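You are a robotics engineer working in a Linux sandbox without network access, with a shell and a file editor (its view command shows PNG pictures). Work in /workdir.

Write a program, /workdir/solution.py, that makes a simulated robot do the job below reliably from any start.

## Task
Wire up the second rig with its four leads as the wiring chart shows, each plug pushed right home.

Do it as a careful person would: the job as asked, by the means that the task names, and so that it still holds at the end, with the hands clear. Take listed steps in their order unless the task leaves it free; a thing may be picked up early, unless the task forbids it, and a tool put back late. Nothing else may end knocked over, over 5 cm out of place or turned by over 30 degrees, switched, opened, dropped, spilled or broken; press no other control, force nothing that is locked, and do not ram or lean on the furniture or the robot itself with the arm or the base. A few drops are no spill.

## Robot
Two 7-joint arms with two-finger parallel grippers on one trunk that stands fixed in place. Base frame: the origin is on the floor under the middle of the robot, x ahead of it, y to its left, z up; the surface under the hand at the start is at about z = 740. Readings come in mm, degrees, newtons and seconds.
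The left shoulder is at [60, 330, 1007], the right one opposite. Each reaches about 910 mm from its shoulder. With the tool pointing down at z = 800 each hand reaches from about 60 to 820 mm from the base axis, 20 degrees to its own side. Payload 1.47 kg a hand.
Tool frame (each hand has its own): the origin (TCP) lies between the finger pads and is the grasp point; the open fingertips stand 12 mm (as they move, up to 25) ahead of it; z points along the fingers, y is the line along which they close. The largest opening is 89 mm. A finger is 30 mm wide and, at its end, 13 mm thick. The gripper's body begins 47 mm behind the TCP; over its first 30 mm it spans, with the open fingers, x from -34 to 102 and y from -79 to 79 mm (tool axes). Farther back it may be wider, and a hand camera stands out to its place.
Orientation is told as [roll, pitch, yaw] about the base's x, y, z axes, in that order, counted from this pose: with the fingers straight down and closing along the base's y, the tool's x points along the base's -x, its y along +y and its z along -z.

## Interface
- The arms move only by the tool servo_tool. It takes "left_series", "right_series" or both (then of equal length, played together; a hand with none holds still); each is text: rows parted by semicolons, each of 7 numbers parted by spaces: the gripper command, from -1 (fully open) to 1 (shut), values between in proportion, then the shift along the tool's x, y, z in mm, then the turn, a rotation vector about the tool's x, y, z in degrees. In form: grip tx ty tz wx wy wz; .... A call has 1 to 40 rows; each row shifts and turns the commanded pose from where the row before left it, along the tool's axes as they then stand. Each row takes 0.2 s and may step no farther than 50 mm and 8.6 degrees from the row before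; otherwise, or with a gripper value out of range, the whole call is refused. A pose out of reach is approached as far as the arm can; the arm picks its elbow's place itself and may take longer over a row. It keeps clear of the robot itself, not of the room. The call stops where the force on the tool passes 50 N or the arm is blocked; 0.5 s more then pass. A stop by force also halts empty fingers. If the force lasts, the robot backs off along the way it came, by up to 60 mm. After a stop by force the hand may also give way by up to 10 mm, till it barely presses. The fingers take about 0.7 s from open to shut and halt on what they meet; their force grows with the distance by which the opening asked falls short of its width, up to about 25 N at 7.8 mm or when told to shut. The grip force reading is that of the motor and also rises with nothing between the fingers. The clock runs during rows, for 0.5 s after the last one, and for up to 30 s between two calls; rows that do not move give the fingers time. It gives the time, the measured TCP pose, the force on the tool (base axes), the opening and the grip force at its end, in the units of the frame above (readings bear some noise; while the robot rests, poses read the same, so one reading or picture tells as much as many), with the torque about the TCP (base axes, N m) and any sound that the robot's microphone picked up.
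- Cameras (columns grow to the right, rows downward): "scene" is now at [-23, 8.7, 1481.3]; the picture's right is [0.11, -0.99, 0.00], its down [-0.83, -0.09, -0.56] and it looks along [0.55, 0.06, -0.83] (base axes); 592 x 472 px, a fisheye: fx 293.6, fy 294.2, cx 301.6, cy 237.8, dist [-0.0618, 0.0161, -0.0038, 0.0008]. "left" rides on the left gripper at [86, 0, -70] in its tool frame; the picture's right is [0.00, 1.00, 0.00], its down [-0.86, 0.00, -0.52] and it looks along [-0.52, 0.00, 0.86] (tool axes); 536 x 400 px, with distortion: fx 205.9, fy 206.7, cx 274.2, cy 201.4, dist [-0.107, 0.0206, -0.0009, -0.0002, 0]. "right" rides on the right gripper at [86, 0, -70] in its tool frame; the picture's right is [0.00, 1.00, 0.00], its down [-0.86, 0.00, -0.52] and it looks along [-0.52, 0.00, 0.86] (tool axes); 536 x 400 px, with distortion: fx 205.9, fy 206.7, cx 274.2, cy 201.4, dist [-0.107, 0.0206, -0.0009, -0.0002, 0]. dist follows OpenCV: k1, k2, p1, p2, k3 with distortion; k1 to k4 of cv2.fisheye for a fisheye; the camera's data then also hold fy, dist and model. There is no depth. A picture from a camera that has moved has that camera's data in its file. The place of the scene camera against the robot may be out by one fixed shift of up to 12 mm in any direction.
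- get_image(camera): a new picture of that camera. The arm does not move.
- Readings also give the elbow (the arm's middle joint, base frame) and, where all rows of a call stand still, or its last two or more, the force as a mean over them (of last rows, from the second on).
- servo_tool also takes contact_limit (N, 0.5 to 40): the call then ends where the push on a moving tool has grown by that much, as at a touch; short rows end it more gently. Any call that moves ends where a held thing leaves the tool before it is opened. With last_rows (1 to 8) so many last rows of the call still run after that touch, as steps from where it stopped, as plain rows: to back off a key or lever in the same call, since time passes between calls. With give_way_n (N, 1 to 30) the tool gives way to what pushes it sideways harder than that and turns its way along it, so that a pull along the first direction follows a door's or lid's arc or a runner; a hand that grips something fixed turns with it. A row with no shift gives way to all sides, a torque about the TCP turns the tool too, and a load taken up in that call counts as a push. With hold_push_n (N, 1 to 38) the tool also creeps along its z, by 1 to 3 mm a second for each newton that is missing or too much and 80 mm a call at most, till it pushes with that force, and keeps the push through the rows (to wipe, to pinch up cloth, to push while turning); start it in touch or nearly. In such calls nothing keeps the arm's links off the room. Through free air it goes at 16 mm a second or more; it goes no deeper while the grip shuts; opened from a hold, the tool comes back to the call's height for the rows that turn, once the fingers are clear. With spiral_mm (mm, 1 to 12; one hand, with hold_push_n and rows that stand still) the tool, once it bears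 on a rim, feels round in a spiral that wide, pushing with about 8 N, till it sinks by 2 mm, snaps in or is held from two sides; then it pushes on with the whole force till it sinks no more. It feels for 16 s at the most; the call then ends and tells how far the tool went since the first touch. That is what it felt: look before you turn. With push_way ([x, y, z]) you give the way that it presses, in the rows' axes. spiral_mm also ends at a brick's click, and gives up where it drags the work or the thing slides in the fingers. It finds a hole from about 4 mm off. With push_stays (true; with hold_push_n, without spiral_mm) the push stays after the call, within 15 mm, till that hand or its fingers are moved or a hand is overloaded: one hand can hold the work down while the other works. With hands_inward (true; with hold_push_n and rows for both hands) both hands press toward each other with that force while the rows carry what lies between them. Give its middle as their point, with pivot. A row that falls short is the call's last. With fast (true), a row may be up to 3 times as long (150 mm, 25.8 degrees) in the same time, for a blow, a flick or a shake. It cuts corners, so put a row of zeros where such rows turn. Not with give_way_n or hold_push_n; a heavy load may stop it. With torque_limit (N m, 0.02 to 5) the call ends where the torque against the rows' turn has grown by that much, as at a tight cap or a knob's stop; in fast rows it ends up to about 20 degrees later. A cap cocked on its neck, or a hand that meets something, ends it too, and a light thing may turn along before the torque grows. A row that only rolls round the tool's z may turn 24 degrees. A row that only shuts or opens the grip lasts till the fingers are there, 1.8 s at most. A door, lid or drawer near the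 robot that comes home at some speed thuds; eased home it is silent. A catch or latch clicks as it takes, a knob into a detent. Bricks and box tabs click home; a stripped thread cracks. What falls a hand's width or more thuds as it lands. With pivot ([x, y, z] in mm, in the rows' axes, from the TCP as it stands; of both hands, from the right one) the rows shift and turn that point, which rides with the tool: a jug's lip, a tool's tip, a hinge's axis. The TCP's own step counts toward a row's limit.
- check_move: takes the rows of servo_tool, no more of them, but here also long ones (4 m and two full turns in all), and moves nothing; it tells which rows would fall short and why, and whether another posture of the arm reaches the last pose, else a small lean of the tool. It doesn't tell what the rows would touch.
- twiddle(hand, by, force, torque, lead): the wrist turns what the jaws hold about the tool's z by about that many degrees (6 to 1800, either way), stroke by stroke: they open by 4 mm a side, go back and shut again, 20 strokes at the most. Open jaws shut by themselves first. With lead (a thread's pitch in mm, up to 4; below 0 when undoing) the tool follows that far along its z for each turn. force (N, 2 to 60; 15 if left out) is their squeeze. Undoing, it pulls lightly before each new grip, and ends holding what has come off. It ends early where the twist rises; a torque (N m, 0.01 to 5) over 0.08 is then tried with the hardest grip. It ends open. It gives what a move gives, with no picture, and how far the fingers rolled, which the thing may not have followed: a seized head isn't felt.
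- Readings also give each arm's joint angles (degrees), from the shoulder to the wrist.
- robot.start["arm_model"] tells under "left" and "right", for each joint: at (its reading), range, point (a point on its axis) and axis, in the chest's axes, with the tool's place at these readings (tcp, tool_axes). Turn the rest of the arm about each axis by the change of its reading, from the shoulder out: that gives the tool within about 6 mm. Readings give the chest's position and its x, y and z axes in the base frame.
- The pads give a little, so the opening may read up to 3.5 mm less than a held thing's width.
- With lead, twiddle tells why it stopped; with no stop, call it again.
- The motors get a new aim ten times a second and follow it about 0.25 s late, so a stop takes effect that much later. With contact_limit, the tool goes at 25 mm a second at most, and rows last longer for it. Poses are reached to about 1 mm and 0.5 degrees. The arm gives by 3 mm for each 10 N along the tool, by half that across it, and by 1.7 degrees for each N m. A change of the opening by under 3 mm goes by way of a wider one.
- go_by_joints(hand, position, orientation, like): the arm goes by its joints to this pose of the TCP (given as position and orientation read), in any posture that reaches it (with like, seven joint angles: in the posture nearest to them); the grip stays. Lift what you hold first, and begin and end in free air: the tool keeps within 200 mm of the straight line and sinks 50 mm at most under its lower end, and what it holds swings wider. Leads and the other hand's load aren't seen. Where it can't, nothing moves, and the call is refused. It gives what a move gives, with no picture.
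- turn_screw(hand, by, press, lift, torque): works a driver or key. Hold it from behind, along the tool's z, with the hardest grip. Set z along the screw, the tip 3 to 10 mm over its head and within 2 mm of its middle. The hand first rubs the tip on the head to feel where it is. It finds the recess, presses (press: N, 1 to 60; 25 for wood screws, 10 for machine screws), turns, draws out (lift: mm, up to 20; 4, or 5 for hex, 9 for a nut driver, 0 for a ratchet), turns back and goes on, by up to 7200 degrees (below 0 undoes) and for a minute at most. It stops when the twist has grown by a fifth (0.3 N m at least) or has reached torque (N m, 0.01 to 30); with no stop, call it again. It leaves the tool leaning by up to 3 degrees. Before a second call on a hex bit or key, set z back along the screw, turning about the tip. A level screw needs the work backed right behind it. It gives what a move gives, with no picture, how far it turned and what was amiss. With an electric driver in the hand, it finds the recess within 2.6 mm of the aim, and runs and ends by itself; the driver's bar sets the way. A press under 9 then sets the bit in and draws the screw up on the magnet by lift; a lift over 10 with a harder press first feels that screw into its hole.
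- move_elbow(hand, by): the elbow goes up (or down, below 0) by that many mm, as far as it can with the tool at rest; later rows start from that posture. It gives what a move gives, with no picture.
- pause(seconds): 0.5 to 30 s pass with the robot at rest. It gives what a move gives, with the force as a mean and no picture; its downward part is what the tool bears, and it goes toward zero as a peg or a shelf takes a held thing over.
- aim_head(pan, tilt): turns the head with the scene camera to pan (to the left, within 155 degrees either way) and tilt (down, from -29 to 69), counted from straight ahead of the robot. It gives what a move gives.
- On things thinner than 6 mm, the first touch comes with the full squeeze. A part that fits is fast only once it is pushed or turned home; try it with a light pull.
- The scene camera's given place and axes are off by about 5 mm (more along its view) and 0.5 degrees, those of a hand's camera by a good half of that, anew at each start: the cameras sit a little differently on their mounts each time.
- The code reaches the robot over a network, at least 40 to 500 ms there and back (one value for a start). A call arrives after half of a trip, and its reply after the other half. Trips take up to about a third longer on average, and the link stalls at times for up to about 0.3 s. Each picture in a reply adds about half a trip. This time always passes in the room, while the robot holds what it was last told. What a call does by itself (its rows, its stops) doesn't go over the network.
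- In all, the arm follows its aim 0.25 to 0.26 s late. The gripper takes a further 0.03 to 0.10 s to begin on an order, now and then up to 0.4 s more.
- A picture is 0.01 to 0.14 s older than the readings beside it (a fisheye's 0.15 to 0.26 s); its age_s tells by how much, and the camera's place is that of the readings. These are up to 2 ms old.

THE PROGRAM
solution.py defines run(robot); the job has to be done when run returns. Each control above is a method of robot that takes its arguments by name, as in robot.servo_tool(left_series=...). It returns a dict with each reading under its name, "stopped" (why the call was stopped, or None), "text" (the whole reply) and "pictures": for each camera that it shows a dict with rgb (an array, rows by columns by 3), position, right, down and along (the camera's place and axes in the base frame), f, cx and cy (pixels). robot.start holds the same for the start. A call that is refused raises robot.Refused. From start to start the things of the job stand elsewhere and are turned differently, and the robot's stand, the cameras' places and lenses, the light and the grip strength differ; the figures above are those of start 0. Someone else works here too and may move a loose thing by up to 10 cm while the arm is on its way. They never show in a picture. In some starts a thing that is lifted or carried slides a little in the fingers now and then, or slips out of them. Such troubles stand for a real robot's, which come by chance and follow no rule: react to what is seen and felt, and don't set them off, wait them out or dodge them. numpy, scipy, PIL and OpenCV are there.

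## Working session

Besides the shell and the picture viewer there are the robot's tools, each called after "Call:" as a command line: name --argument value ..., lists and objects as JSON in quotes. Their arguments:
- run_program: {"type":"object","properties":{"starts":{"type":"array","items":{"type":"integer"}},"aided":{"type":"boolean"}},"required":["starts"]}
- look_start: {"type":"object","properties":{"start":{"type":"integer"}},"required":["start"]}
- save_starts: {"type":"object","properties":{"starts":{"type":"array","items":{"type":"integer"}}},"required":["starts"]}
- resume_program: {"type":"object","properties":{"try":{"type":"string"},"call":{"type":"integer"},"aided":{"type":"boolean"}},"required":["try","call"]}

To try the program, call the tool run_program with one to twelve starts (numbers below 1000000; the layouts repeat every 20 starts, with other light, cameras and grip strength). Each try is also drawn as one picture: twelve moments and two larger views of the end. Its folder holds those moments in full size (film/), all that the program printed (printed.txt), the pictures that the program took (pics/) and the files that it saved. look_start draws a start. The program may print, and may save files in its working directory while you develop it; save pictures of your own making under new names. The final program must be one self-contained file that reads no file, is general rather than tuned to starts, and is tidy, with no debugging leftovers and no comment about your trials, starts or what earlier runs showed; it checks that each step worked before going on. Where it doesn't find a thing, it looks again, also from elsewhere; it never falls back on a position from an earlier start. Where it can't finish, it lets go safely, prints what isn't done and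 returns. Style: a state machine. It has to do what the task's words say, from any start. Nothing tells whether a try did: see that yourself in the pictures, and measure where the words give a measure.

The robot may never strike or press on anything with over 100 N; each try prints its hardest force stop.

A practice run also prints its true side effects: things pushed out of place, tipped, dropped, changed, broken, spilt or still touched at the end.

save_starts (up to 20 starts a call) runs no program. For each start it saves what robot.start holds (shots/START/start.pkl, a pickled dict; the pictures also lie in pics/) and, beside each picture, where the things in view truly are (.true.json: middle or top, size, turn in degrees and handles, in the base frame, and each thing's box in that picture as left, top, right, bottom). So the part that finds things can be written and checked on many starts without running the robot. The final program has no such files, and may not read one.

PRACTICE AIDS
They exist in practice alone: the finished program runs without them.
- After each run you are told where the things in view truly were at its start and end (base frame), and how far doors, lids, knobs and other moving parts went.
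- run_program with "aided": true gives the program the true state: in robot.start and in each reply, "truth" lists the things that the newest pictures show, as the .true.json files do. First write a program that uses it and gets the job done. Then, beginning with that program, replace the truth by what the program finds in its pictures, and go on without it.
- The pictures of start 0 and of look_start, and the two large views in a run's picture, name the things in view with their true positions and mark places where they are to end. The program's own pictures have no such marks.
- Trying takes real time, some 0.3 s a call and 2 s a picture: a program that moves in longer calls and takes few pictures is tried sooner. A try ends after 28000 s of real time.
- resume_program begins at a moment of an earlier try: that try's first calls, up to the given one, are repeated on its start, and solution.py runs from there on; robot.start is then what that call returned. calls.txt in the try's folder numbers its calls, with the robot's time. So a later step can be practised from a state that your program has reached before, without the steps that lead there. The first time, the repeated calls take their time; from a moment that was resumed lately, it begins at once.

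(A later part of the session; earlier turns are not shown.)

```bash
cd /workdir; ls; ls runs | tail -30; wc -l src/*; python3 lv.py 029 s 2>&1 | head -60
```

```text
base.py
cal008.pkl
closeups217.png
e1.py
e2.py
e3.py
e50.py
e51.py
e52.py
e53.py
e54.py
ed.py
exp1.py
final.py
final_v1.py
geo.py
keep
kin.py
lg.py
log.txt
lv.py
mk.py
mont.py
mv.py
pics
rp.py
rq.py
runs
shots
solution.py
src
src_022
src_v1
start0
stubs
t1.py
t10.py
t11.py
t12.py
t13.py
t14.py
t15.py
t16.py
t2.py
t20.py
t21.py
t22.py
t23.py
t24.py
t25.py
t26.py
t27.py
t3.py
t30.py
t31.py
t32.py
t33.py
t4.py
t40.py
t41.py
t42.py
t43.py
t44.py
t45.py
t46.py
t47.py
t48.py
t5.py
t6.py
t7.py
t8.py
t9.py
tl.py
tops.py
v
026_start208
026_start209
027_start210
027_start211
027_start212
027_start213
027_start214
027_start215
027_start216
027_start217
027_start218
027_start219
028_start12302
028_start26311
028_start37616
028_start41808
028_start48204
028_start55413
028_start64917
028_start70019
028_start73101
028_start80214
028_start91507
028_start99905
029_start26311
029_start41808
029_start48204
029_start64917
029_start80214
029_start91507
  106 src/10_head.py
   91 src/20_view.py
  125 src/30_rig.py
  230 src/40_leads.py
   59 src/45_seat.py
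  396 src/50_plan.py
  141 src/60_arms.py
  432 src/70_job.py
   58 src/90_dev.py
 1638 total
== runs/029_start26311
40 shift right computer KEYS yellow[462 -240]-29°s0.91 grip[462 -240] w12 c0.00 tool-29 cost1.17 yellow[491 -210]-29°s1.00[491 -210]
61 shift left computer ARM blue[507 137]2°s0.94 grip[500 137] w17 c0.12 tool2 cost0.94 blue[507 77]2°s1.00[500 77]
109 shift right computer KEYS yellow[480 -239]12°s0.96 grip[480 -239] w12 c0.00 tool12 cost1.53 yellow[495 -194]12°s1.00[495 -194]
184 shift left driver POWER red[427 34]-30°s0.86 grip[427 34] w12 c0.00 tool-30 cost1.31 red[412 -26]-30°s1.00[412 -26]
288 shift right keypad OUT yellow[443 -267]-97°s0.89 grip[442 -274] w12 c0.21 tool-97 cost21.04 yellow[413 -282]0°s1.00[420 -282]
339 shift left supply OUT red[483 36]-19°s0.70 grip[441 51] w3.5 c1.66 tool-22 cost23.11 red[434 3]54°s1.00[407 -33]
348 SETBACK a move was stopped: stopped in row 8 (left hand): touch pose now lies on the row's line, as far along as the tool got
348 SETBACK the red lead was held back
362 shift left supply OUT red[481 20]-14°s0.86 grip[366 114] w3.5 c1.52 tool111 cost26.20 red[436 67]-78°s1.00[488 202]
387 shift left supply OUT red[448 64]-95°s0.89 grip[450 85] w12 c0.79 tool85 cost27.08 red[418 19]0°s1.00[397 19]
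445 REGRIP
475 END rounds 1 clock 1140.2 calls 475 seated 8
== runs/029_start41808
67 shift left driver DATA blue[469 159]-19°s0.94 grip[469 159] w17 c0.00 tool-19 cost1.16 blue[514 114]-19°s1.00[514 114]
115 shift right computer CAM white[488 -71]4°s0.98 grip[488 -71] w17 c0.00 tool4 cost0.89 white[458 -40]4°s1.00[458 -40]
244 shift left computer ARM blue[524 118]-45°s0.94 grip[529 113] w17 c0.12 tool-45 cost20.95 blue[524 73]-0°s1.00[531 73]
270 SETBACK the fingers came down on something
287 SETBACK the fingers came down on something
299 shift left driver DATA blue[510 120]-27°s0.91 grip[517 117] w17 c0.51 tool-27 cost23.94 blue[450 60]-0°s1.00[457 60]
323 shift left driver DATA blue[465 58]-30°s0.87 grip[434 114] w3.5 c3.36 tool73 cost29.09 blue[421 100]-1°s1.00[367 135]
347 shift left driver DATA blue[416 89]-26°s0.94 grip[422 86] w17 c0.15 tool-26 cost28.33 blue[431 104]-0°s1.00[438 104]
395 shift left computer ARM blue[393 53]-110°s0.93 grip[393 53] w17 c0.00 tool70 cost28.06 blue[393 53]-0°s1.00[393 53]
456 END rounds 0 clock 916.7 calls 456 seated 8
== runs/029_start48204
40 shift left computer ARM blue[492 316]-26°s0.92 grip[492 316] w17 c0.00 tool-26 cost1.65 blue[447 301]-26°s1.00[447 301]
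223 shift left driver DATA blue[525 367]41°s0.83 grip[450 292] w3.5 c0.96 tool45 cost22.29 blue[377 218]42°s1.00[302 143]
278 shift left keypad OUT yellow[534 -168]-16°s0.91 grip[391 -69] w3.5 c3.27 tool87 cost24.75 yellow[459 -64]-84°s1.00[505 107]
300 shift right keypad OUT yellow[538 -170]-19°s0.85 grip[412 -109] w3.5 c4.58 tool-41 cost28.32 yellow[482 -92]-78°s1.00[488 43]
309 #309 t683 r [488.0 42.9 781.2] [0.0 -0.2 -118.9] F[0.2 0.2 -0.1] w3.6 q[-92 -51 123 101 51 58 -51] {'contact_limit': 5} heard: pop
341 shift right camera OUT white[513 -120]-64°s0.97 grip[516 -126] w17 c0.17 tool-64 cost23.46 white[513 -180]0°s1.00[520 -180]
392 shift right keypad OUT yellow[481 -96]-64°s0.85 grip[484 -103] w12 c0.90 tool-64 cost26.61 yellow[436 -96]0°s1.00[443 -96]
401 SETBACK a move was stopped: stopped in row 17 (right hand): touch pose now lies on the row's line, as far along as the tool got
401 SETBACK the yellow lead was held back
411 not occupied camera OUT {}
429 REGRIP
466 shift right keypad OUT yellow[446 -114]-33°s0.92 grip[411 -89] w3.5 c0.70 tool-42 cost29.57 yellow[407 -105]2°s1.00[363 -104]
525 END rounds 0 clock 1122.7 calls 525 seated 8
== runs/029_start64917
40 shift right keypad OUT yellow[516 -271]25°s0.93 grip[516 -271] w12 c0.00 tool25 cost1.22 yellow[516 -346]25°s1.00[516 -346]
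115 shift right supply OUT red[445 24]-5°s0.90 grip[445 24] w12 c0.00 tool-5 cost1.88 red[490 -21]-5°s1.00[490 -21]
262 spiral the right tool went since the first touch: [6.4, -1.1, 1.6] | heard: snap | stopped in row 8 (right hand): it sank and bears again, or is held from two sid
312 END rounds 0 clock 707.6 calls 312 seated 8
== runs/029_start80214
110 spiral the right tool went since the first touch: [5.7, -0.5, 1.2] | stopped in row 8 (right hand): it sank and bears again, or is held from two sides; the com
132 REGRIP
226 shift left driver POWER red[533 -24]-69°s0.94 grip[509 49] w3.5 c1.34 tool106 cost23.03 red[430 180]-57°s1.00[391 246]
231 SETBACK the fingers came down on something
245 shift left driver POWER red[535 -23]-70°s0.73 grip[489 111] w3.5 c1.14 tool116 cost25.33 red[475 198]-77°s1.00[446 337]
254 SETBACK a move was stopped: stopped in row 11 (left hand): touch pose now lies on the row's line, as far along as the tool got
254 SETBACK the red lead was held back
325 shift left driver POWER red[516 67]-66°s0.82 grip[475 148] w3.5 c0.92 tool-61 cost27.24 red[416 202]-52°s1.00[357 271]
334 SETBACK a move was stopped: stopped in row 6 (left hand): touch pose now lies on the row's line, as far along as the tool got
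334 SETBACK the red lead was held back
348 shift left driver POWER red[497 98]-58°s0.82 grip[435 205] w3.5 c1.06 tool114 cost29.77 red[435 212]-63°s1.00[382 323]
405 REGRIP
435 END rounds 1 clock 890.1 calls 435 seated 8
== runs/029_start91507
40 shift right keypad OUT yellow[474 -256]-12°s0.93 grip[474 -256] w12 c0.00 tool-12 cost1.02 yellow[429 -316]-12°s1.00[429 -316]
159 spiral the right tool went since the first touch: [5.6, -1.3, 0.5] | heard: snap | stopped in row 8 (right hand): it sank and bears again, or is held from two s
```

```bash
cd /workdir; cat src/10_head.py src/2*.py src/3*.py
```

```text
"""Wires up the second rig: eight plugs of four leads go into the sockets that the chart names.

The hand cameras first measure the sockets, and with them their own seats on the hands. Then, plug
by plug, the table is mapped, a plug is chosen, gripped from above, carried level to its socket and
pushed until it snaps home. Units are mm, degrees and newtons, in the base frame.
"""
import functools
from contextlib import suppress
from dataclasses import dataclass, field, replace

import cv2
import numpy as np
from scipy.ndimage import map_coordinates
from scipy.optimize import least_squares, minimize
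from scipy.spatial import ConvexHull
from scipy.spatial.transform import Rotation


@dataclass(frozen=True)
class Shape:
    """A kind of plug: its moulded body, its metal tip and the hole that takes it."""
    width: float
    height: float
    length: float
    tip: float
    hole: tuple

    @property
    def flat(self):
        return self.width > self.height


USB = Shape(17, 10, 26, 9, (13.5, 6))
BARREL = Shape(12, 12, 26, 10, (6.5, 6.5))
JACK = Shape(12, 12, 26, 14, (4.5, 4.5))

# The wiring chart, and the plugs on each lead.
CHART = {
    "red": ("supply OUT", "driver POWER"),
    "blue": ("driver DATA", "computer ARM"),
    "yellow": ("computer KEYS", "keypad OUT"),
    "white": ("computer CAM", "camera OUT"),
}
SHAPES = {"red": BARREL, "blue": USB, "yellow": JACK, "white": USB}
COLOURS = {socket: colour for colour, sockets in CHART.items() for socket in sockets}
TWINS = {socket: twin for sockets in CHART.values() for socket, twin in (sockets, sockets[::-1])}

# The build of the rig, counted to the left along its front from the middle of the row of boxes.
PANEL = {
    "supply OUT": (263, BARREL), "driver POWER": (184, BARREL), "driver DATA": (128, USB),
    "computer ARM": (54, USB), "computer SPARE": (6, USB), "computer KEYS": (-42, JACK),
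    "computer CAM": (-90, USB), "keypad OUT": (-174, JACK), "camera OUT": (-264, USB),
}
BOXES = {"blue": (156, 108), "green": (-174, 72), "orange": (-264, 68)}
BOX_HEIGHT, BOX_DEPTH = 56, 60
SOCKET_HEIGHT = 26
PLATE = (23.5, 15.5)
BENCH_SPAN, BENCH_DEPTH = (-420, 355), 310
TABLE_GUESS = 740

CABLE_WIDTH, CABLE_LENGTH, LINK = 3.5, 355, 8
GRIP_BEHIND_FRONT, TIP_PIVOT = 21, 6
LEAST_MATCH = 0.5
TOLERATED_CLUTTER = 50
HOOK, DETOUR = 40, 20
PUSH, MOST_TENSION = 18, 5
ENTERED_GAP, SEEMING_GAP, MOST_GAP, MOST_SKEW = 5.5, 0.7, 0.65, 4
MOST_IDLE_ROUNDS = 36

STIFFNESS = 2.3
SHOULDER = (60, 330)
ARM_REACH, REACH_ACROSS = 740, 170
WRIST_RANGE = (-70, 190)
POSTURE = [-100, 60, 120, 130, -45, 90, -145]
UP = np.array([0.0, 0.0, 1.0])
HANDS = {"left": 1, "right": -1}


class Setback(Exception):
    """A step did not do what it should have."""


def heading(yaw):
    """The level unit vectors along a yaw and to its left."""
    c, s = np.cos(np.radians(yaw)), np.sin(np.radians(yaw))
    return np.stack([c, s, 0 * c], -1), np.stack([-s, c, 0 * c], -1)


def bearing(vectors):
    return np.degrees(np.arctan2(vectors[..., 1], vectors[..., 0]))


def wrap(angle):
    return (angle + 180) % 360 - 180


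def attitude(yaw=0.0, pitch=0.0, roll=0.0):
    """The tool's axes, as columns, for an orientation as the robot tells it."""
    return Rotation.from_euler("xyz", [roll, pitch, yaw], degrees=True).as_matrix() @ np.diag([-1.0, 1, -1])


def fingertip(opening):
    """How far the fingertips stand ahead of the TCP."""
    return float(np.interp(opening, [0, 18, 31, 45, 67, 89], [24.8, 25.2, 24.9, 23.6, 19.7, 12.3]))


# ---------------------------------------------------------------------------------------- cameras

class View:
    """A hand camera's picture, with the place it was taken from."""

    def __init__(self, picture, tcp, tool, opening, seat):
        self.picture = picture
        self.rgb = np.asarray(picture["rgb"], np.float32)
        self.tcp, self.tool, self.opening = tcp, tool, opening
        self.reseat(seat)

    def reseat(self, seat):
        """Corrects the camera's given place by a shift and a turn in its own axes."""
        axes = np.array([self.picture[k] for k in ("right", "down", "along")], float)
        self.eye = np.asarray(self.picture["position"], float) + seat[:3] @ axes
        self.axes = Rotation.from_rotvec(seat[3:], degrees=True).as_matrix() @ axes

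    def project(self, points):
        local = (points - self.eye) @ self.axes.T
        depth = np.maximum(local[..., 2], 1e-3)
        a, b = np.clip(local[..., 0] / depth, -3, 3), np.clip(local[..., 1] / depth, -3, 3)
        k1, k2, p1, p2, k3 = self.picture["dist"]
        r2 = a * a + b * b
        gain = 1 + r2 * (k1 + r2 * (k2 + r2 * k3))
        u = a * gain + 2 * p1 * a * b + p2 * (r2 + 2 * a * a)
        v = b * gain + 2 * p2 * a * b + p1 * (r2 + 2 * b * b)
        return np.stack([u * self.picture["f"] + self.picture["cx"],
                         v * self.picture["fy"] + self.picture["cy"]], -1)

    def unhidden(self, points):
        """Whether the line of sight to each point misses the hand's own fingers and body."""
        eye = (self.eye - self.tcp) @ self.tool
        sight = (points - self.eye) @ self.tool
        forward = np.maximum(-sight[..., 0], 1e-3)
        near, far = (np.minimum((eye[0] - x) / forward, 1) for x in (17, -17))
        above_tips = fingertip(self.opening) + 2 - (eye[2] + near * sight[..., 2])
        beside = np.abs(eye[1] + near * sight[..., 1]) - self.opening / 2
        between = np.abs(eye[1] + far * sight[..., 1]) < self.opening / 2 - 1
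        clear = (above_tips < 0) | (near >= 1) | between | (beside > 16 + 1.3 * above_tips)
        return clear & (forward < 2.1 * sight[..., 2])

    def sample(self, points):
        """The colours at a grid of points in space, and which of them are in sight."""
        pixels = self.project(points).astype(np.float32)
        colours = cv2.remap(self.rgb, pixels[..., 0], pixels[..., 1], cv2.INTER_CUBIC,
                            borderMode=cv2.BORDER_REPLICATE)
        inside = ((pixels > 1) & (pixels < np.array(self.rgb.shape[1::-1]) - 2)).all(-1)
        return np.maximum(colours, 0), inside & self.unhidden(points)


class Sheet:
    """A rectangular grid of points in space: the rows run along one axis, the columns along the other."""

    def __init__(self, origin, row_axis, row_span, column_axis, column_span, step):
        self.origin, self.step = np.asarray(origin, float), step
        self.axes = np.array([row_axis, column_axis], float)
        self.low = np.array([row_span[0], column_span[0]], float)
        self.rows = np.arange(row_span[0], row_span[1] + step / 2, step)
        self.columns = np.arange(column_span[0], column_span[1] + step / 2, step)
        self.points = self.origin + self.rows[:, None, None] * self.axes[0] + self.columns[:, None] * self.axes[1]

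    def point(self, cell):
        return self.origin + (self.low + np.asarray(cell) * self.step) @ self.axes

    def cell(self, points):
        return ((points - self.origin) @ self.axes.T - self.low) / self.step


def mosaic(views, sheet):
    """A sheet's colours, each from the nearest view that has it in sight, and which ones were seen."""
    colours = np.zeros(sheet.points.shape, np.float32)
    nearest = np.full(sheet.points.shape[:2], np.inf)
    for view in views:
        sampled, seen = view.sample(sheet.points)
        distance = np.linalg.norm(sheet.points - view.eye, axis=-1)
        better = seen & (distance < nearest)
        colours[better], nearest[better] = sampled[better], distance[better]
    return colours, np.isfinite(nearest)


def summit(score):
    """The highest cell of a map, to a fraction of a cell, and its height."""
    row, column = np.unravel_index(np.argmax(score), score.shape)
    cell = np.array([row, column], float)
    for axis, line in enumerate((score[:, column], score[row])):
        i = int(cell[axis])
        if 0 < i < len(line) - 1:
            cell[axis] += (line[i + 1] - line[i - 1]) / (2 * max(2 * line[i] - line[i - 1] - line[i + 1], 1e-9))
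    return cell, float(score[row, column])


# ---------------------------------------------------------------------------------------- the rig

class Rig:
    """The row of boxes: the middle of its front at the sockets' height, and its sockets."""

    def __init__(self, middle, yaw):
        self.middle, self.yaw = np.asarray(middle, float), yaw
        self.inward, self.left = heading(yaw)
        self.table = self.middle[2] - SOCKET_HEIGHT
        self.sockets = {name: self.middle + along * self.left for name, (along, _) in PANEL.items()}

    def place(self, before, along, height):
        """The point so far before the front, so far left of its middle and so high over the table."""
        return self.middle - before * self.inward + along * self.left + (height - SOCKET_HEIGHT) * UP

    def before(self, points):
        return (self.middle - points) @ self.inward

    def along(self, points):
        return (points - self.middle) @ self.left

    def leeway(self, points):
        """How far points lie from the nearer end of the free bench."""
        return np.minimum(self.along(points) - BENCH_SPAN[0], BENCH_SPAN[1] - self.along(points))


def find_rig(views):
    """Finds the rig roughly by the tops of its blue, green and orange boxes."""
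    sheet = Sheet([0, 0, TABLE_GUESS + BOX_HEIGHT], [1, 0, 0], (330, 900), [0, 1, 0], (-600, 600), 3)
    colours, seen = mosaic(views, sheet)
    r, g, b = np.moveaxis(colours / np.median(colours[seen], axis=0), -1, 0)
    total = np.maximum(np.maximum(r, g), b) + 0.15
    masks = {"blue": (b - r > 0.5 * total) & (b - g > 0.25 * total),
             "green": (g - r > 0.3 * total) & (g - b > 0.15 * total),
             "orange": (r - g > 0.3 * total) & (g - b > 0.12 * total)}
    masks = {colour: cv2.morphologyEx(mask.astype(np.float32), cv2.MORPH_CLOSE, np.ones((9, 9)))
             for colour, mask in masks.items()}
    offsets = np.stack(np.meshgrid(np.arange(-66, 67), np.arange(-110, 111), indexing="ij"), -1) * sheet.step
    best = (0.0, None)
    for yaw in range(-24, 25, 2):
        depth, along = (offsets @ axis[:2] for axis in heading(yaw))
        scores = []
        for colour, (middle, width) in BOXES.items():
            aside = np.abs(along - middle) - width / 2
            top = (aside < 0) & (depth > 0) & (depth < BOX_DEPTH)
            rim = (aside < 12) & (depth > 0) & (depth < BOX_DEPTH + 15) & ~top
            kernel = (top / top.sum() - 0.7 * rim / rim.sum()).astype(np.float32)
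            scores.append(cv2.filter2D(masks[colour], -1, kernel, borderType=cv2.BORDER_CONSTANT))
        cell, score = summit(np.mean(scores, axis=0))
        if score > best[0]:
            best = (score, Rig(sheet.point(cell) + (SOCKET_HEIGHT - BOX_HEIGHT) * UP, yaw))
    return best[1] if best[0] > 0.35 else None


def soft_box(sheet, height, width):
    """A rectangle about a sheet's origin, with edges a millimetre wide."""
    return np.outer(np.clip(height / 2 - np.abs(sheet.rows) + 0.5, 0, 1),
                    np.clip(width / 2 - np.abs(sheet.columns) + 0.5, 0, 1))


def find_socket(view, rig, name, slack):
    """The pixel of a socket, found as a pale plate with a dark hole within slack mm of its place."""
    place, shape = rig.sockets[name], PANEL[name][1]
    sight = place - view.eye
    if sight @ rig.inward < 0.45 * np.linalg.norm(sight) or np.linalg.norm(sight) > 270:
        return None
    high, wide, step = PLATE[1] / 2 + 3.25, PLATE[0] / 2 + 4.25, 1 / 3
    model = Sheet(place, UP, (-high, high), rig.left, (-wide, wide), step)
    if shape.flat:
        hole = soft_box(model, shape.hole[1], shape.hole[0])
    else:
        hole = np.clip(shape.hole[0] / 2 + 0.5 - np.hypot(model.rows[:, None], model.columns), 0, 1)
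    template = cv2.GaussianBlur((soft_box(model, PLATE[1], PLATE[0]) - hole).astype(np.float32), (0, 0), 1.5)
    sheet = Sheet(place, UP, (-high - slack, high + slack), rig.left, (-wide - slack, wide + slack), step)
    colours, seen = view.sample(sheet.points)
    corner, score = summit(cv2.matchTemplate(colours.min(-1), template, cv2.TM_CCOEFF_NORMED))
    row, column = np.round(corner).astype(int)
    if score < 0.7 or not seen[row:row + template.shape[0], column:column + template.shape[1]].all():
        return None
    return view.project(sheet.point(corner + (np.array(template.shape) - 1) / 2))


def measure_rig(rig, views, seats, slack):
    """Fits the sockets and the cameras' seats to all sightings; views are (hand, view) pairs.

    Returns the measured rig and, for each socket, the number of sightings that agree with it.
    """
    names = list(PANEL)
    sightings = []
    for hand, view in views:
        found = [(i, find_socket(view, rig, name, slack)) for i, name in enumerate(names)]
        found = [(i, pixel) for i, pixel in found if pixel is not None]
        if found:
            sightings.append((hand, view, [i for i, _ in found], np.array([pixel for _, pixel in found])))

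    def unpack(x):
        fitted = Rig(x[:3], x[3])
        sockets = np.array(list(fitted.sockets.values())) + x[16:].reshape(-1, 3)
        return fitted, sockets, dict(zip(HANDS, x[4:16].reshape(2, 6)))

    def misses(x):
        _, sockets, trial = unpack(x)
        for hand, view, indices, pixels in sightings:
            view.reseat(trial[hand])
            yield indices, view.project(sockets[indices]) - pixels

    def residuals(x):
        priors = [(x[:4] - start[:4]) / [30, 30, 5, 10], x[4:16] / np.tile([3, 3, 3, 0.4, 0.4, 0.4], 2), x[16:] / 0.4]
        return np.concatenate([miss.ravel() / 0.25 for _, miss in misses(x)] + priors)

    start = np.concatenate([rig.middle, [rig.yaw], *seats.values(), np.zeros(3 * len(names))])
    solution = least_squares(residuals, start, loss="soft_l1", f_scale=1.5).x
    fitted, sockets, trial = unpack(solution)
    fitted.sockets = dict(zip(names, sockets))
    support = dict.fromkeys(names, 0)
    for indices, miss in misses(solution):
        for i, pixels in zip(indices, np.linalg.norm(miss, axis=1)):
            support[names[i]] += int(pixels < 1)
    seats.update(trial)
    for hand, view in views:
        view.reseat(seats[hand])
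    return fitted, support
```

```bash
cd /workdir; cat src/40*.py src/45*.py
```

```text
# --------------------------------------------------------------------------------------- the leads

@dataclass
class Plug:
    """A plug: the middle of its body and the way its tip points."""
    colour: str
    centre: np.ndarray
    yaw: float
    score: float = 1.0

    @property
    def shape(self):
        return SHAPES[self.colour]

    def point(self, ahead, aside=0.0):
        forward, left = heading(self.yaw)
        return self.centre + np.multiply.outer(ahead, forward) + np.multiply.outer(aside, left)


def ramp(values, low, high):
    return np.clip((values - low) / (high - low), 0, 1).astype(np.float32)


class Plan:
    """How much of each lead's colour one view shows, drawn on a level sheet over the table."""

    def __init__(self, view, rig, height=6, reach=300):
        self.eye, self.yaw, self.found = view.eye, rig.yaw, {}
        span = np.clip(rig.along(view.eye) + np.array([-reach, reach]), *BENCH_SPAN)
        self.sheet = Sheet(rig.place(0, 0, height), rig.inward, (-BENCH_DEPTH, -2), rig.left, span, 1)
        colours, seen = view.sample(self.sheet.points)
        # From a camera over or behind them, the boxes hide a strip of the table.
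        strip = -rig.before(view.eye) * (BOX_HEIGHT - height) / (view.eye[2] - rig.table - BOX_HEIGHT)
        seen &= rig.before(self.sheet.points) > strip + 3
        self.seen = seen.astype(np.float32)
        tint = np.median(colours[seen], axis=0)
        balanced = colours * (tint.mean() / tint)
        table = self.table_brightness(balanced, tint.mean())
        headroom = np.clip(245 - table, 25, table)
        # A hue counts only if it shows both as taken and balanced: a clipped white has no tint.
        hues = np.minimum(self.hues(colours), self.hues(balanced)) / table
        # Edges are sharper in brightness than in hue, so a patch must also differ from the table in that.
        brighter = (balanced.max(-1) - table) / headroom
        cover = ramp(np.maximum(brighter, 1 - balanced.min(-1) / table), 0.25, 0.7) * self.seen
        self.inks = {}
        for colour, hue in zip(("red", "blue", "yellow"), hues):
            strongest = np.maximum(cv2.dilate(hue.astype(np.float32), np.ones((15, 15))), 0.3)
            glossy = ramp(brighter, 0.5, 0.8) * ramp(hue, 0.12, 0.22)
            self.inks[colour] = cover * np.maximum(ramp(hue / strongest, 0.25, 0.6), glossy)
        hueless = 1 - cv2.dilate(ramp(hues.max(0), 0.1, 0.22), np.ones((3, 3)))
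        self.inks["white"] = ramp((colours.min(-1) - table) / headroom, 0.2, 0.6) * hueless * self.seen

    @staticmethod
    def hues(colours):
        r, g, b = np.moveaxis(colours, -1, 0)
        return np.array([r - g - 1.5 * np.maximum(g - b, 0), b - r, np.minimum(r, g) - b - 0.4 * np.maximum(r - g, 0)])

    def table_brightness(self, balanced, typical):
        """The brightness of the bare table at each cell, shadows included."""
        grey = balanced.mean(-1).astype(np.float32)
        plain = (self.seen > 0) & (np.ptp(balanced, axis=-1) < 0.15 * grey + 6)
        table = np.full_like(grey, typical)
        for sigma, margin in ((25, 1.5), (12, 1.25), (8, 1.15)):
            weight = (plain & (grey < margin * table)).astype(np.float32)
            table = ((cv2.GaussianBlur(grey * weight, (0, 0), sigma) + 0.01 * table)
                     / (cv2.GaussianBlur(weight, (0, 0), sigma) + 0.01))
        return np.maximum(table, 0.4 * typical)

    def cell(self, points):
        """Where the lines of sight through some points meet the sheet."""
        sight = points - self.eye
        return self.sheet.cell(self.eye + sight * (self.sheet.origin[2] - self.eye[2]) / sight[..., 2:])

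    def read(self, layer, points):
        return map_coordinates(layer, np.moveaxis(self.cell(points), -1, 0), order=1, output=np.float32)

    def distance(self, plug):
        """How far off this view is from a plug; far more if part of the plug is out of sight."""
        in_sight = self.read(self.seen, plug.point(np.arange(-25, 16, 5))).mean()
        return np.linalg.norm(plug.centre - self.eye) / max(in_sight, 0.01) ** 2

    def fit(self, guess, turns):
        """The plug that matches the picture best near a guess, trying the given turns first."""
        ahead, aside, weights = outline(guess.colour)

        def moved(change):
            return Plug(guess.colour, guess.centre + [change[0], change[1], 0], wrap(guess.yaw + 3 * change[2]))

        def misfit(change):
            return -float(weights @ self.read(self.inks[guess.colour], moved(change).point(ahead, aside)))

        start = min((np.array([0, 0, turn / 3]) for turn in turns), key=misfit)
        simplex = start + np.vstack([np.zeros(3), 2.5 * np.eye(3)])
        best = minimize(misfit, start, method="Nelder-Mead",
                        options={"initial_simplex": simplex, "xatol": 0.1, "fatol": 1e-3})
        # A plug that points away from the rig is rare, and needs a better match to be believed.
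        plug = moved(best.x)
        return replace(plug, score=-best.fun - 0.15 * (abs(wrap(plug.yaw - self.yaw)) > 110))

    def plugs(self, colour):
        """The plugs of a colour that lie in sight, the best matches first."""
        if colour in self.found:
            return self.found[colour]
        body = cv2.GaussianBlur(self.inks[colour], (0, 0), SHAPES[colour].width / 2.5)
        found = []
        for _ in range(10):
            cell, strength = summit(body)
            if strength < 0.4:
                break
            cv2.circle(body, (round(cell[1]), round(cell[0])), 14, 0, -1)
            plug = self.fit(Plug(colour, self.sheet.point(cell), 0), range(0, 360, 10))
            found += [plug, self.fit(plug, [180])]
        self.found[colour] = distinct(plug for plug in found if plug.score > LEAST_MATCH)
        return self.found[colour]


@functools.cache
def outline(colour):
    """Points on and around a plug, with weights that add up to 1 over a perfect match."""
    shape = SHAPES[colour]
    ahead, aside = np.meshgrid(np.arange(-45, 40, 1.25), np.arange(-15, 15.1, 1.25))
    # Seen aslant, a round body looks a little longer than it is.
    half = shape.length / 2 + (0 if shape.flat else 1)
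    front, back, side, beside = ahead - half, -ahead - half, np.abs(aside) - shape.width / 2, np.abs(aside)
    tip = (front < shape.tip + 1) & (beside < shape.hole[0] / 2 + 1) & (colour == "white")
    parts = [
        (0.8, (front < 0) & (back < 0) & (side < 0)),
        (0.2, (back > 1) & (back < 25) & (beside < 1.5)),
        (-0.5, (front < 0) & (back < 0) & (side > 1) & (side < 6)),
        (-0.25, (front > 0) & (front < 6) & (side < 0) & ~tip),
        (-0.2, (back > 0) & (back < 6) & (side < 0) & (beside > 4)),
        (-0.15, (front > shape.tip + 2) & (front < shape.tip + 12) & (beside < 2)),
    ]
    weights = sum(weight * part / max(part.sum(), 1) for weight, part in parts)
    return ahead[weights != 0], aside[weights != 0], weights[weights != 0]


def nearest(plans, plug):
    return min(plans, key=lambda plan: plan.distance(plug))


def ink_at(plans, colour, points):
    """How much of a colour lies at points on the table, each told by the nearest view that has it in sight."""
    distances = [np.linalg.norm(points - plan.eye, axis=-1) + 1000 * (plan.read(plan.seen, points) < 0.99)
                 for plan in plans]
    inks = np.array([plan.read(plan.inks[colour], points) for plan in plans])
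    return np.take_along_axis(inks, np.argmin(distances, axis=0)[None], 0)[0]


def find_plugs(plans, colour):
    """The plugs of a colour, each as told by a view that sees its place about as well as any."""
    found = []
    for plan in plans:
        for plug in plan.plugs(colour):
            best = nearest(plans, plug)
            found.append(plug if plan.distance(plug) < 1.1 * best.distance(plug) else best.fit(plug, [0]))
    return distinct(plug for plug in found if plug.score > LEAST_MATCH)


def distinct(plugs):
    """The best of each group of plugs that are one and the same."""
    kept = []
    for plug in sorted(plugs, key=lambda plug: -plug.score):
        if all(np.linalg.norm((plug.centre - other.centre)[:2]) > 14 for other in kept):
            kept.append(plug)
    return kept


def seated_plug(rig, socket):
    return Plug(COLOURS[socket], rig.sockets[socket] - SHAPES[COLOURS[socket]].length / 2 * rig.inward, rig.yaw)


class Cables:
    """Follows the leads' cables over the bench, in points a link apart."""

    def __init__(self, plans, rig):
        self.plans = plans
        self.sheet = Sheet(rig.place(0, 0, 3), rig.inward, (-BENCH_DEPTH, -2), rig.left, BENCH_SPAN, 1.5)
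        self.inks = {colour: ink_at(plans, colour, self.sheet.points) for colour in CHART}

    def read(self, layer, points):
        return map_coordinates(layer, np.moveaxis(self.sheet.cell(points), -1, 0), order=1)

    def touches(self, colour, points):
        """Whether a lead passes within about a link of each point."""
        around = points[:, None] + 11 * np.linspace(0, 1, 5)[:, None, None, None] * heading(np.arange(0, 360, 20))[0]
        return self.read(cv2.GaussianBlur(self.inks[colour], (0, 0), 1), around).max((0, 2)) > 0.5

    def follow(self, plug):
        """The cable that leaves a plug, as far as it shows: the best of many courses that grow link by link."""
        ink = cv2.GaussianBlur(self.inks[plug.colour], (0, 0), 1.2)
        ink /= np.maximum(cv2.dilate(ink, np.ones((5, 5))), 0.5)
        eye, rear = nearest(self.plans, plug).eye, plug.point(-plug.shape.length / 2 - LINK)
        courses = (eye + (rear - eye) * (self.sheet.origin[2] - eye[2]) / (rear[2] - eye[2]))[None, None]
        yaws, scores, best = np.array([plug.yaw]), np.zeros(1), (0.0, courses[0])
        turns = np.array([-54, -36, -22, -12, -5, 0, 5, 12, 22, 36, 54])
        for _ in range(CABLE_LENGTH // LINK):
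            parents, yaws = np.repeat(np.arange(len(courses)), len(turns)), (yaws[:, None] + turns).ravel()
            ends = courses[parents, -1] - LINK * heading(yaws)[0]
            shown = (self.read(ink, ends) + self.read(ink, (ends + courses[parents, -1]) / 2)) / 2
            retraced = (np.linalg.norm(courses[parents, :-2] - ends[:, None], axis=-1) < 0.7 * LINK).any(-1)
            scores = (scores[:, None] - 0.3 - (turns / 55) ** 2).ravel() + shown * np.where(retraced, 0.3, 1)
            # Of the courses that end alike, only the best goes on.
            order = np.argsort(-scores)
            kinds = np.round(np.column_stack([ends[order, :2] / 2.5, yaws[order] / 12])) @ [1e6, 1e3, 1]
            kept = order[np.sort(np.unique(kinds, return_index=True)[1])[:120]]
            courses = np.concatenate([courses[parents[kept]], ends[kept, None]], axis=1)
            yaws, scores = yaws[kept], scores[kept]
            best = max(best, (scores[0], courses[0]), key=lambda pair: pair[0])
        return best[1]

    def between(self, plug, twin):
        """A whole cable, followed from both of its plugs; where it does not show, it is taken to run straight."""
        first, second = self.follow(plug), self.follow(twin)
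        gaps = np.linalg.norm(first[:, None] - second, axis=-1)
        lengths = gaps + LINK * np.add.outer(np.arange(len(first)), np.arange(len(second)))
        # Where the two really meet, they run against each other and add up to the cable's length.
        ways = [np.diff(course, axis=0, prepend=course[:1]) / LINK for course in (first, second)]
        misfit = gaps + 12 * ways[0] @ ways[1].T + 0.15 * np.abs(lengths - CABLE_LENGTH)
        i, j = np.unravel_index(np.argmin(misfit), gaps.shape)
        bridge = np.linspace(first[i], second[j], round(gaps[i, j] / LINK) + 1)
        return np.concatenate([first[:i], bridge, second[:j][::-1]])

    def far_end(self, plug):
        """Where a lead's other plug must be if it cannot be made out; its score is nil."""
        course = self.follow(plug)
        yaw = float(bearing(course[-1] - course[-3:][0]))
        return Plug(plug.colour, course[-1] + (plug.shape.length / 2 + LINK) * heading(yaw)[0], yaw, 0)



@dataclass
class Seating:
    """How a plug sits in a socket: its gap to the plate and its turn from square."""
    gap: float
    yaw: float
    pitch: float

    @property
    def fault(self):
        """Above 1 if the plug is not right home."""
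        return max((self.gap - SEEMING_GAP) / MOST_GAP, np.hypot(self.yaw, self.pitch) / MOST_SKEW)

    def place(self, rig, socket, points):
        """Where points on the plug are, given as ahead, left and up from the front of its body."""
        turn = Rotation.from_euler("yz", [self.pitch, rig.yaw + self.yaw], degrees=True)
        pivot = rig.sockets[socket] + (TIP_PIVOT - self.gap) * rig.inward
        return pivot + turn.apply(np.subtract(points, [TIP_PIVOT, 0, 0]))


def solids(shape):
    """The corners of a plug's body and of the sleeve behind it."""
    angles = np.radians(np.arange(0, 360, 22.5))
    ring = np.stack([0 * angles, np.cos(angles), np.sin(angles)], -1)
    section = (np.sign(ring[2::4]) if shape.flat else ring) * [0, shape.width / 2, shape.height / 2]
    back = [-shape.length, 0, 0]
    return np.vstack([section, section + back]), np.vstack([3.5 * ring + back, 2.5 * ring + back - [10, 0, 0]])


def depth_inside(corners, cells):
    """How far each cell lies inside the outline of a convex solid, given the cells of its corners."""
    edges = ConvexHull(corners).equations
    return -(cells @ edges[:, :2].T + edges[:, 2]).max(-1)


def measure_seating(plans, rig, socket):
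    """Fits a plug's outline to the three nearest views of a socket; None if no plug is in it."""
    colour, shape = COLOURS[socket], SHAPES[COLOURS[socket]]
    points = Sheet(rig.sockets[socket], -rig.inward, (15, 37), rig.left, (-24, 24), 1).points.reshape(-1, 3)
    plans = sorted(plans, key=lambda plan: np.linalg.norm(plan.eye - rig.sockets[socket]))[:3]
    inks = np.array([plan.read(plan.inks[colour], points) for plan in plans])

    def outlines(x):
        """The outline in each view for a seating, swollen by the last figure."""
        # The shaded underside hardly shows, so the outline lies a little high.
        corners = [Seating(*x[:3]).place(rig, socket, solid) + 0.6 * UP for solid in solids(shape)]
        inside = [[depth_inside(plan.cell(solid), plan.cell(points)) for solid in corners] for plan in plans]
        return ramp(np.max(inside, axis=1) + np.tanh(x[3]), -1, 1)

    def misfit(x):
        return float(np.sum((outlines(x) - inks) ** 2))

    start = min(([gap, yaw, 0, 0] for gap in (0, 6) for yaw in range(-21, 22, 7)), key=misfit)
    simplex = start + np.vstack([np.zeros(4), np.diag([1.5, 3, 3, 0.5])])
    x = minimize(misfit, start, method="Nelder-Mead", options={"initial_simplex": simplex, "xatol": 0.05}).x
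    seating, drawn = Seating(*x[:3]), outlines(x)
    plausible = -3 < seating.gap < shape.tip + 1 and abs(seating.yaw) < 35 and abs(seating.pitch) < 22
    return seating if plausible and np.sum(drawn * inks) > 0.55 * np.sum(drawn ** 2) else None
```

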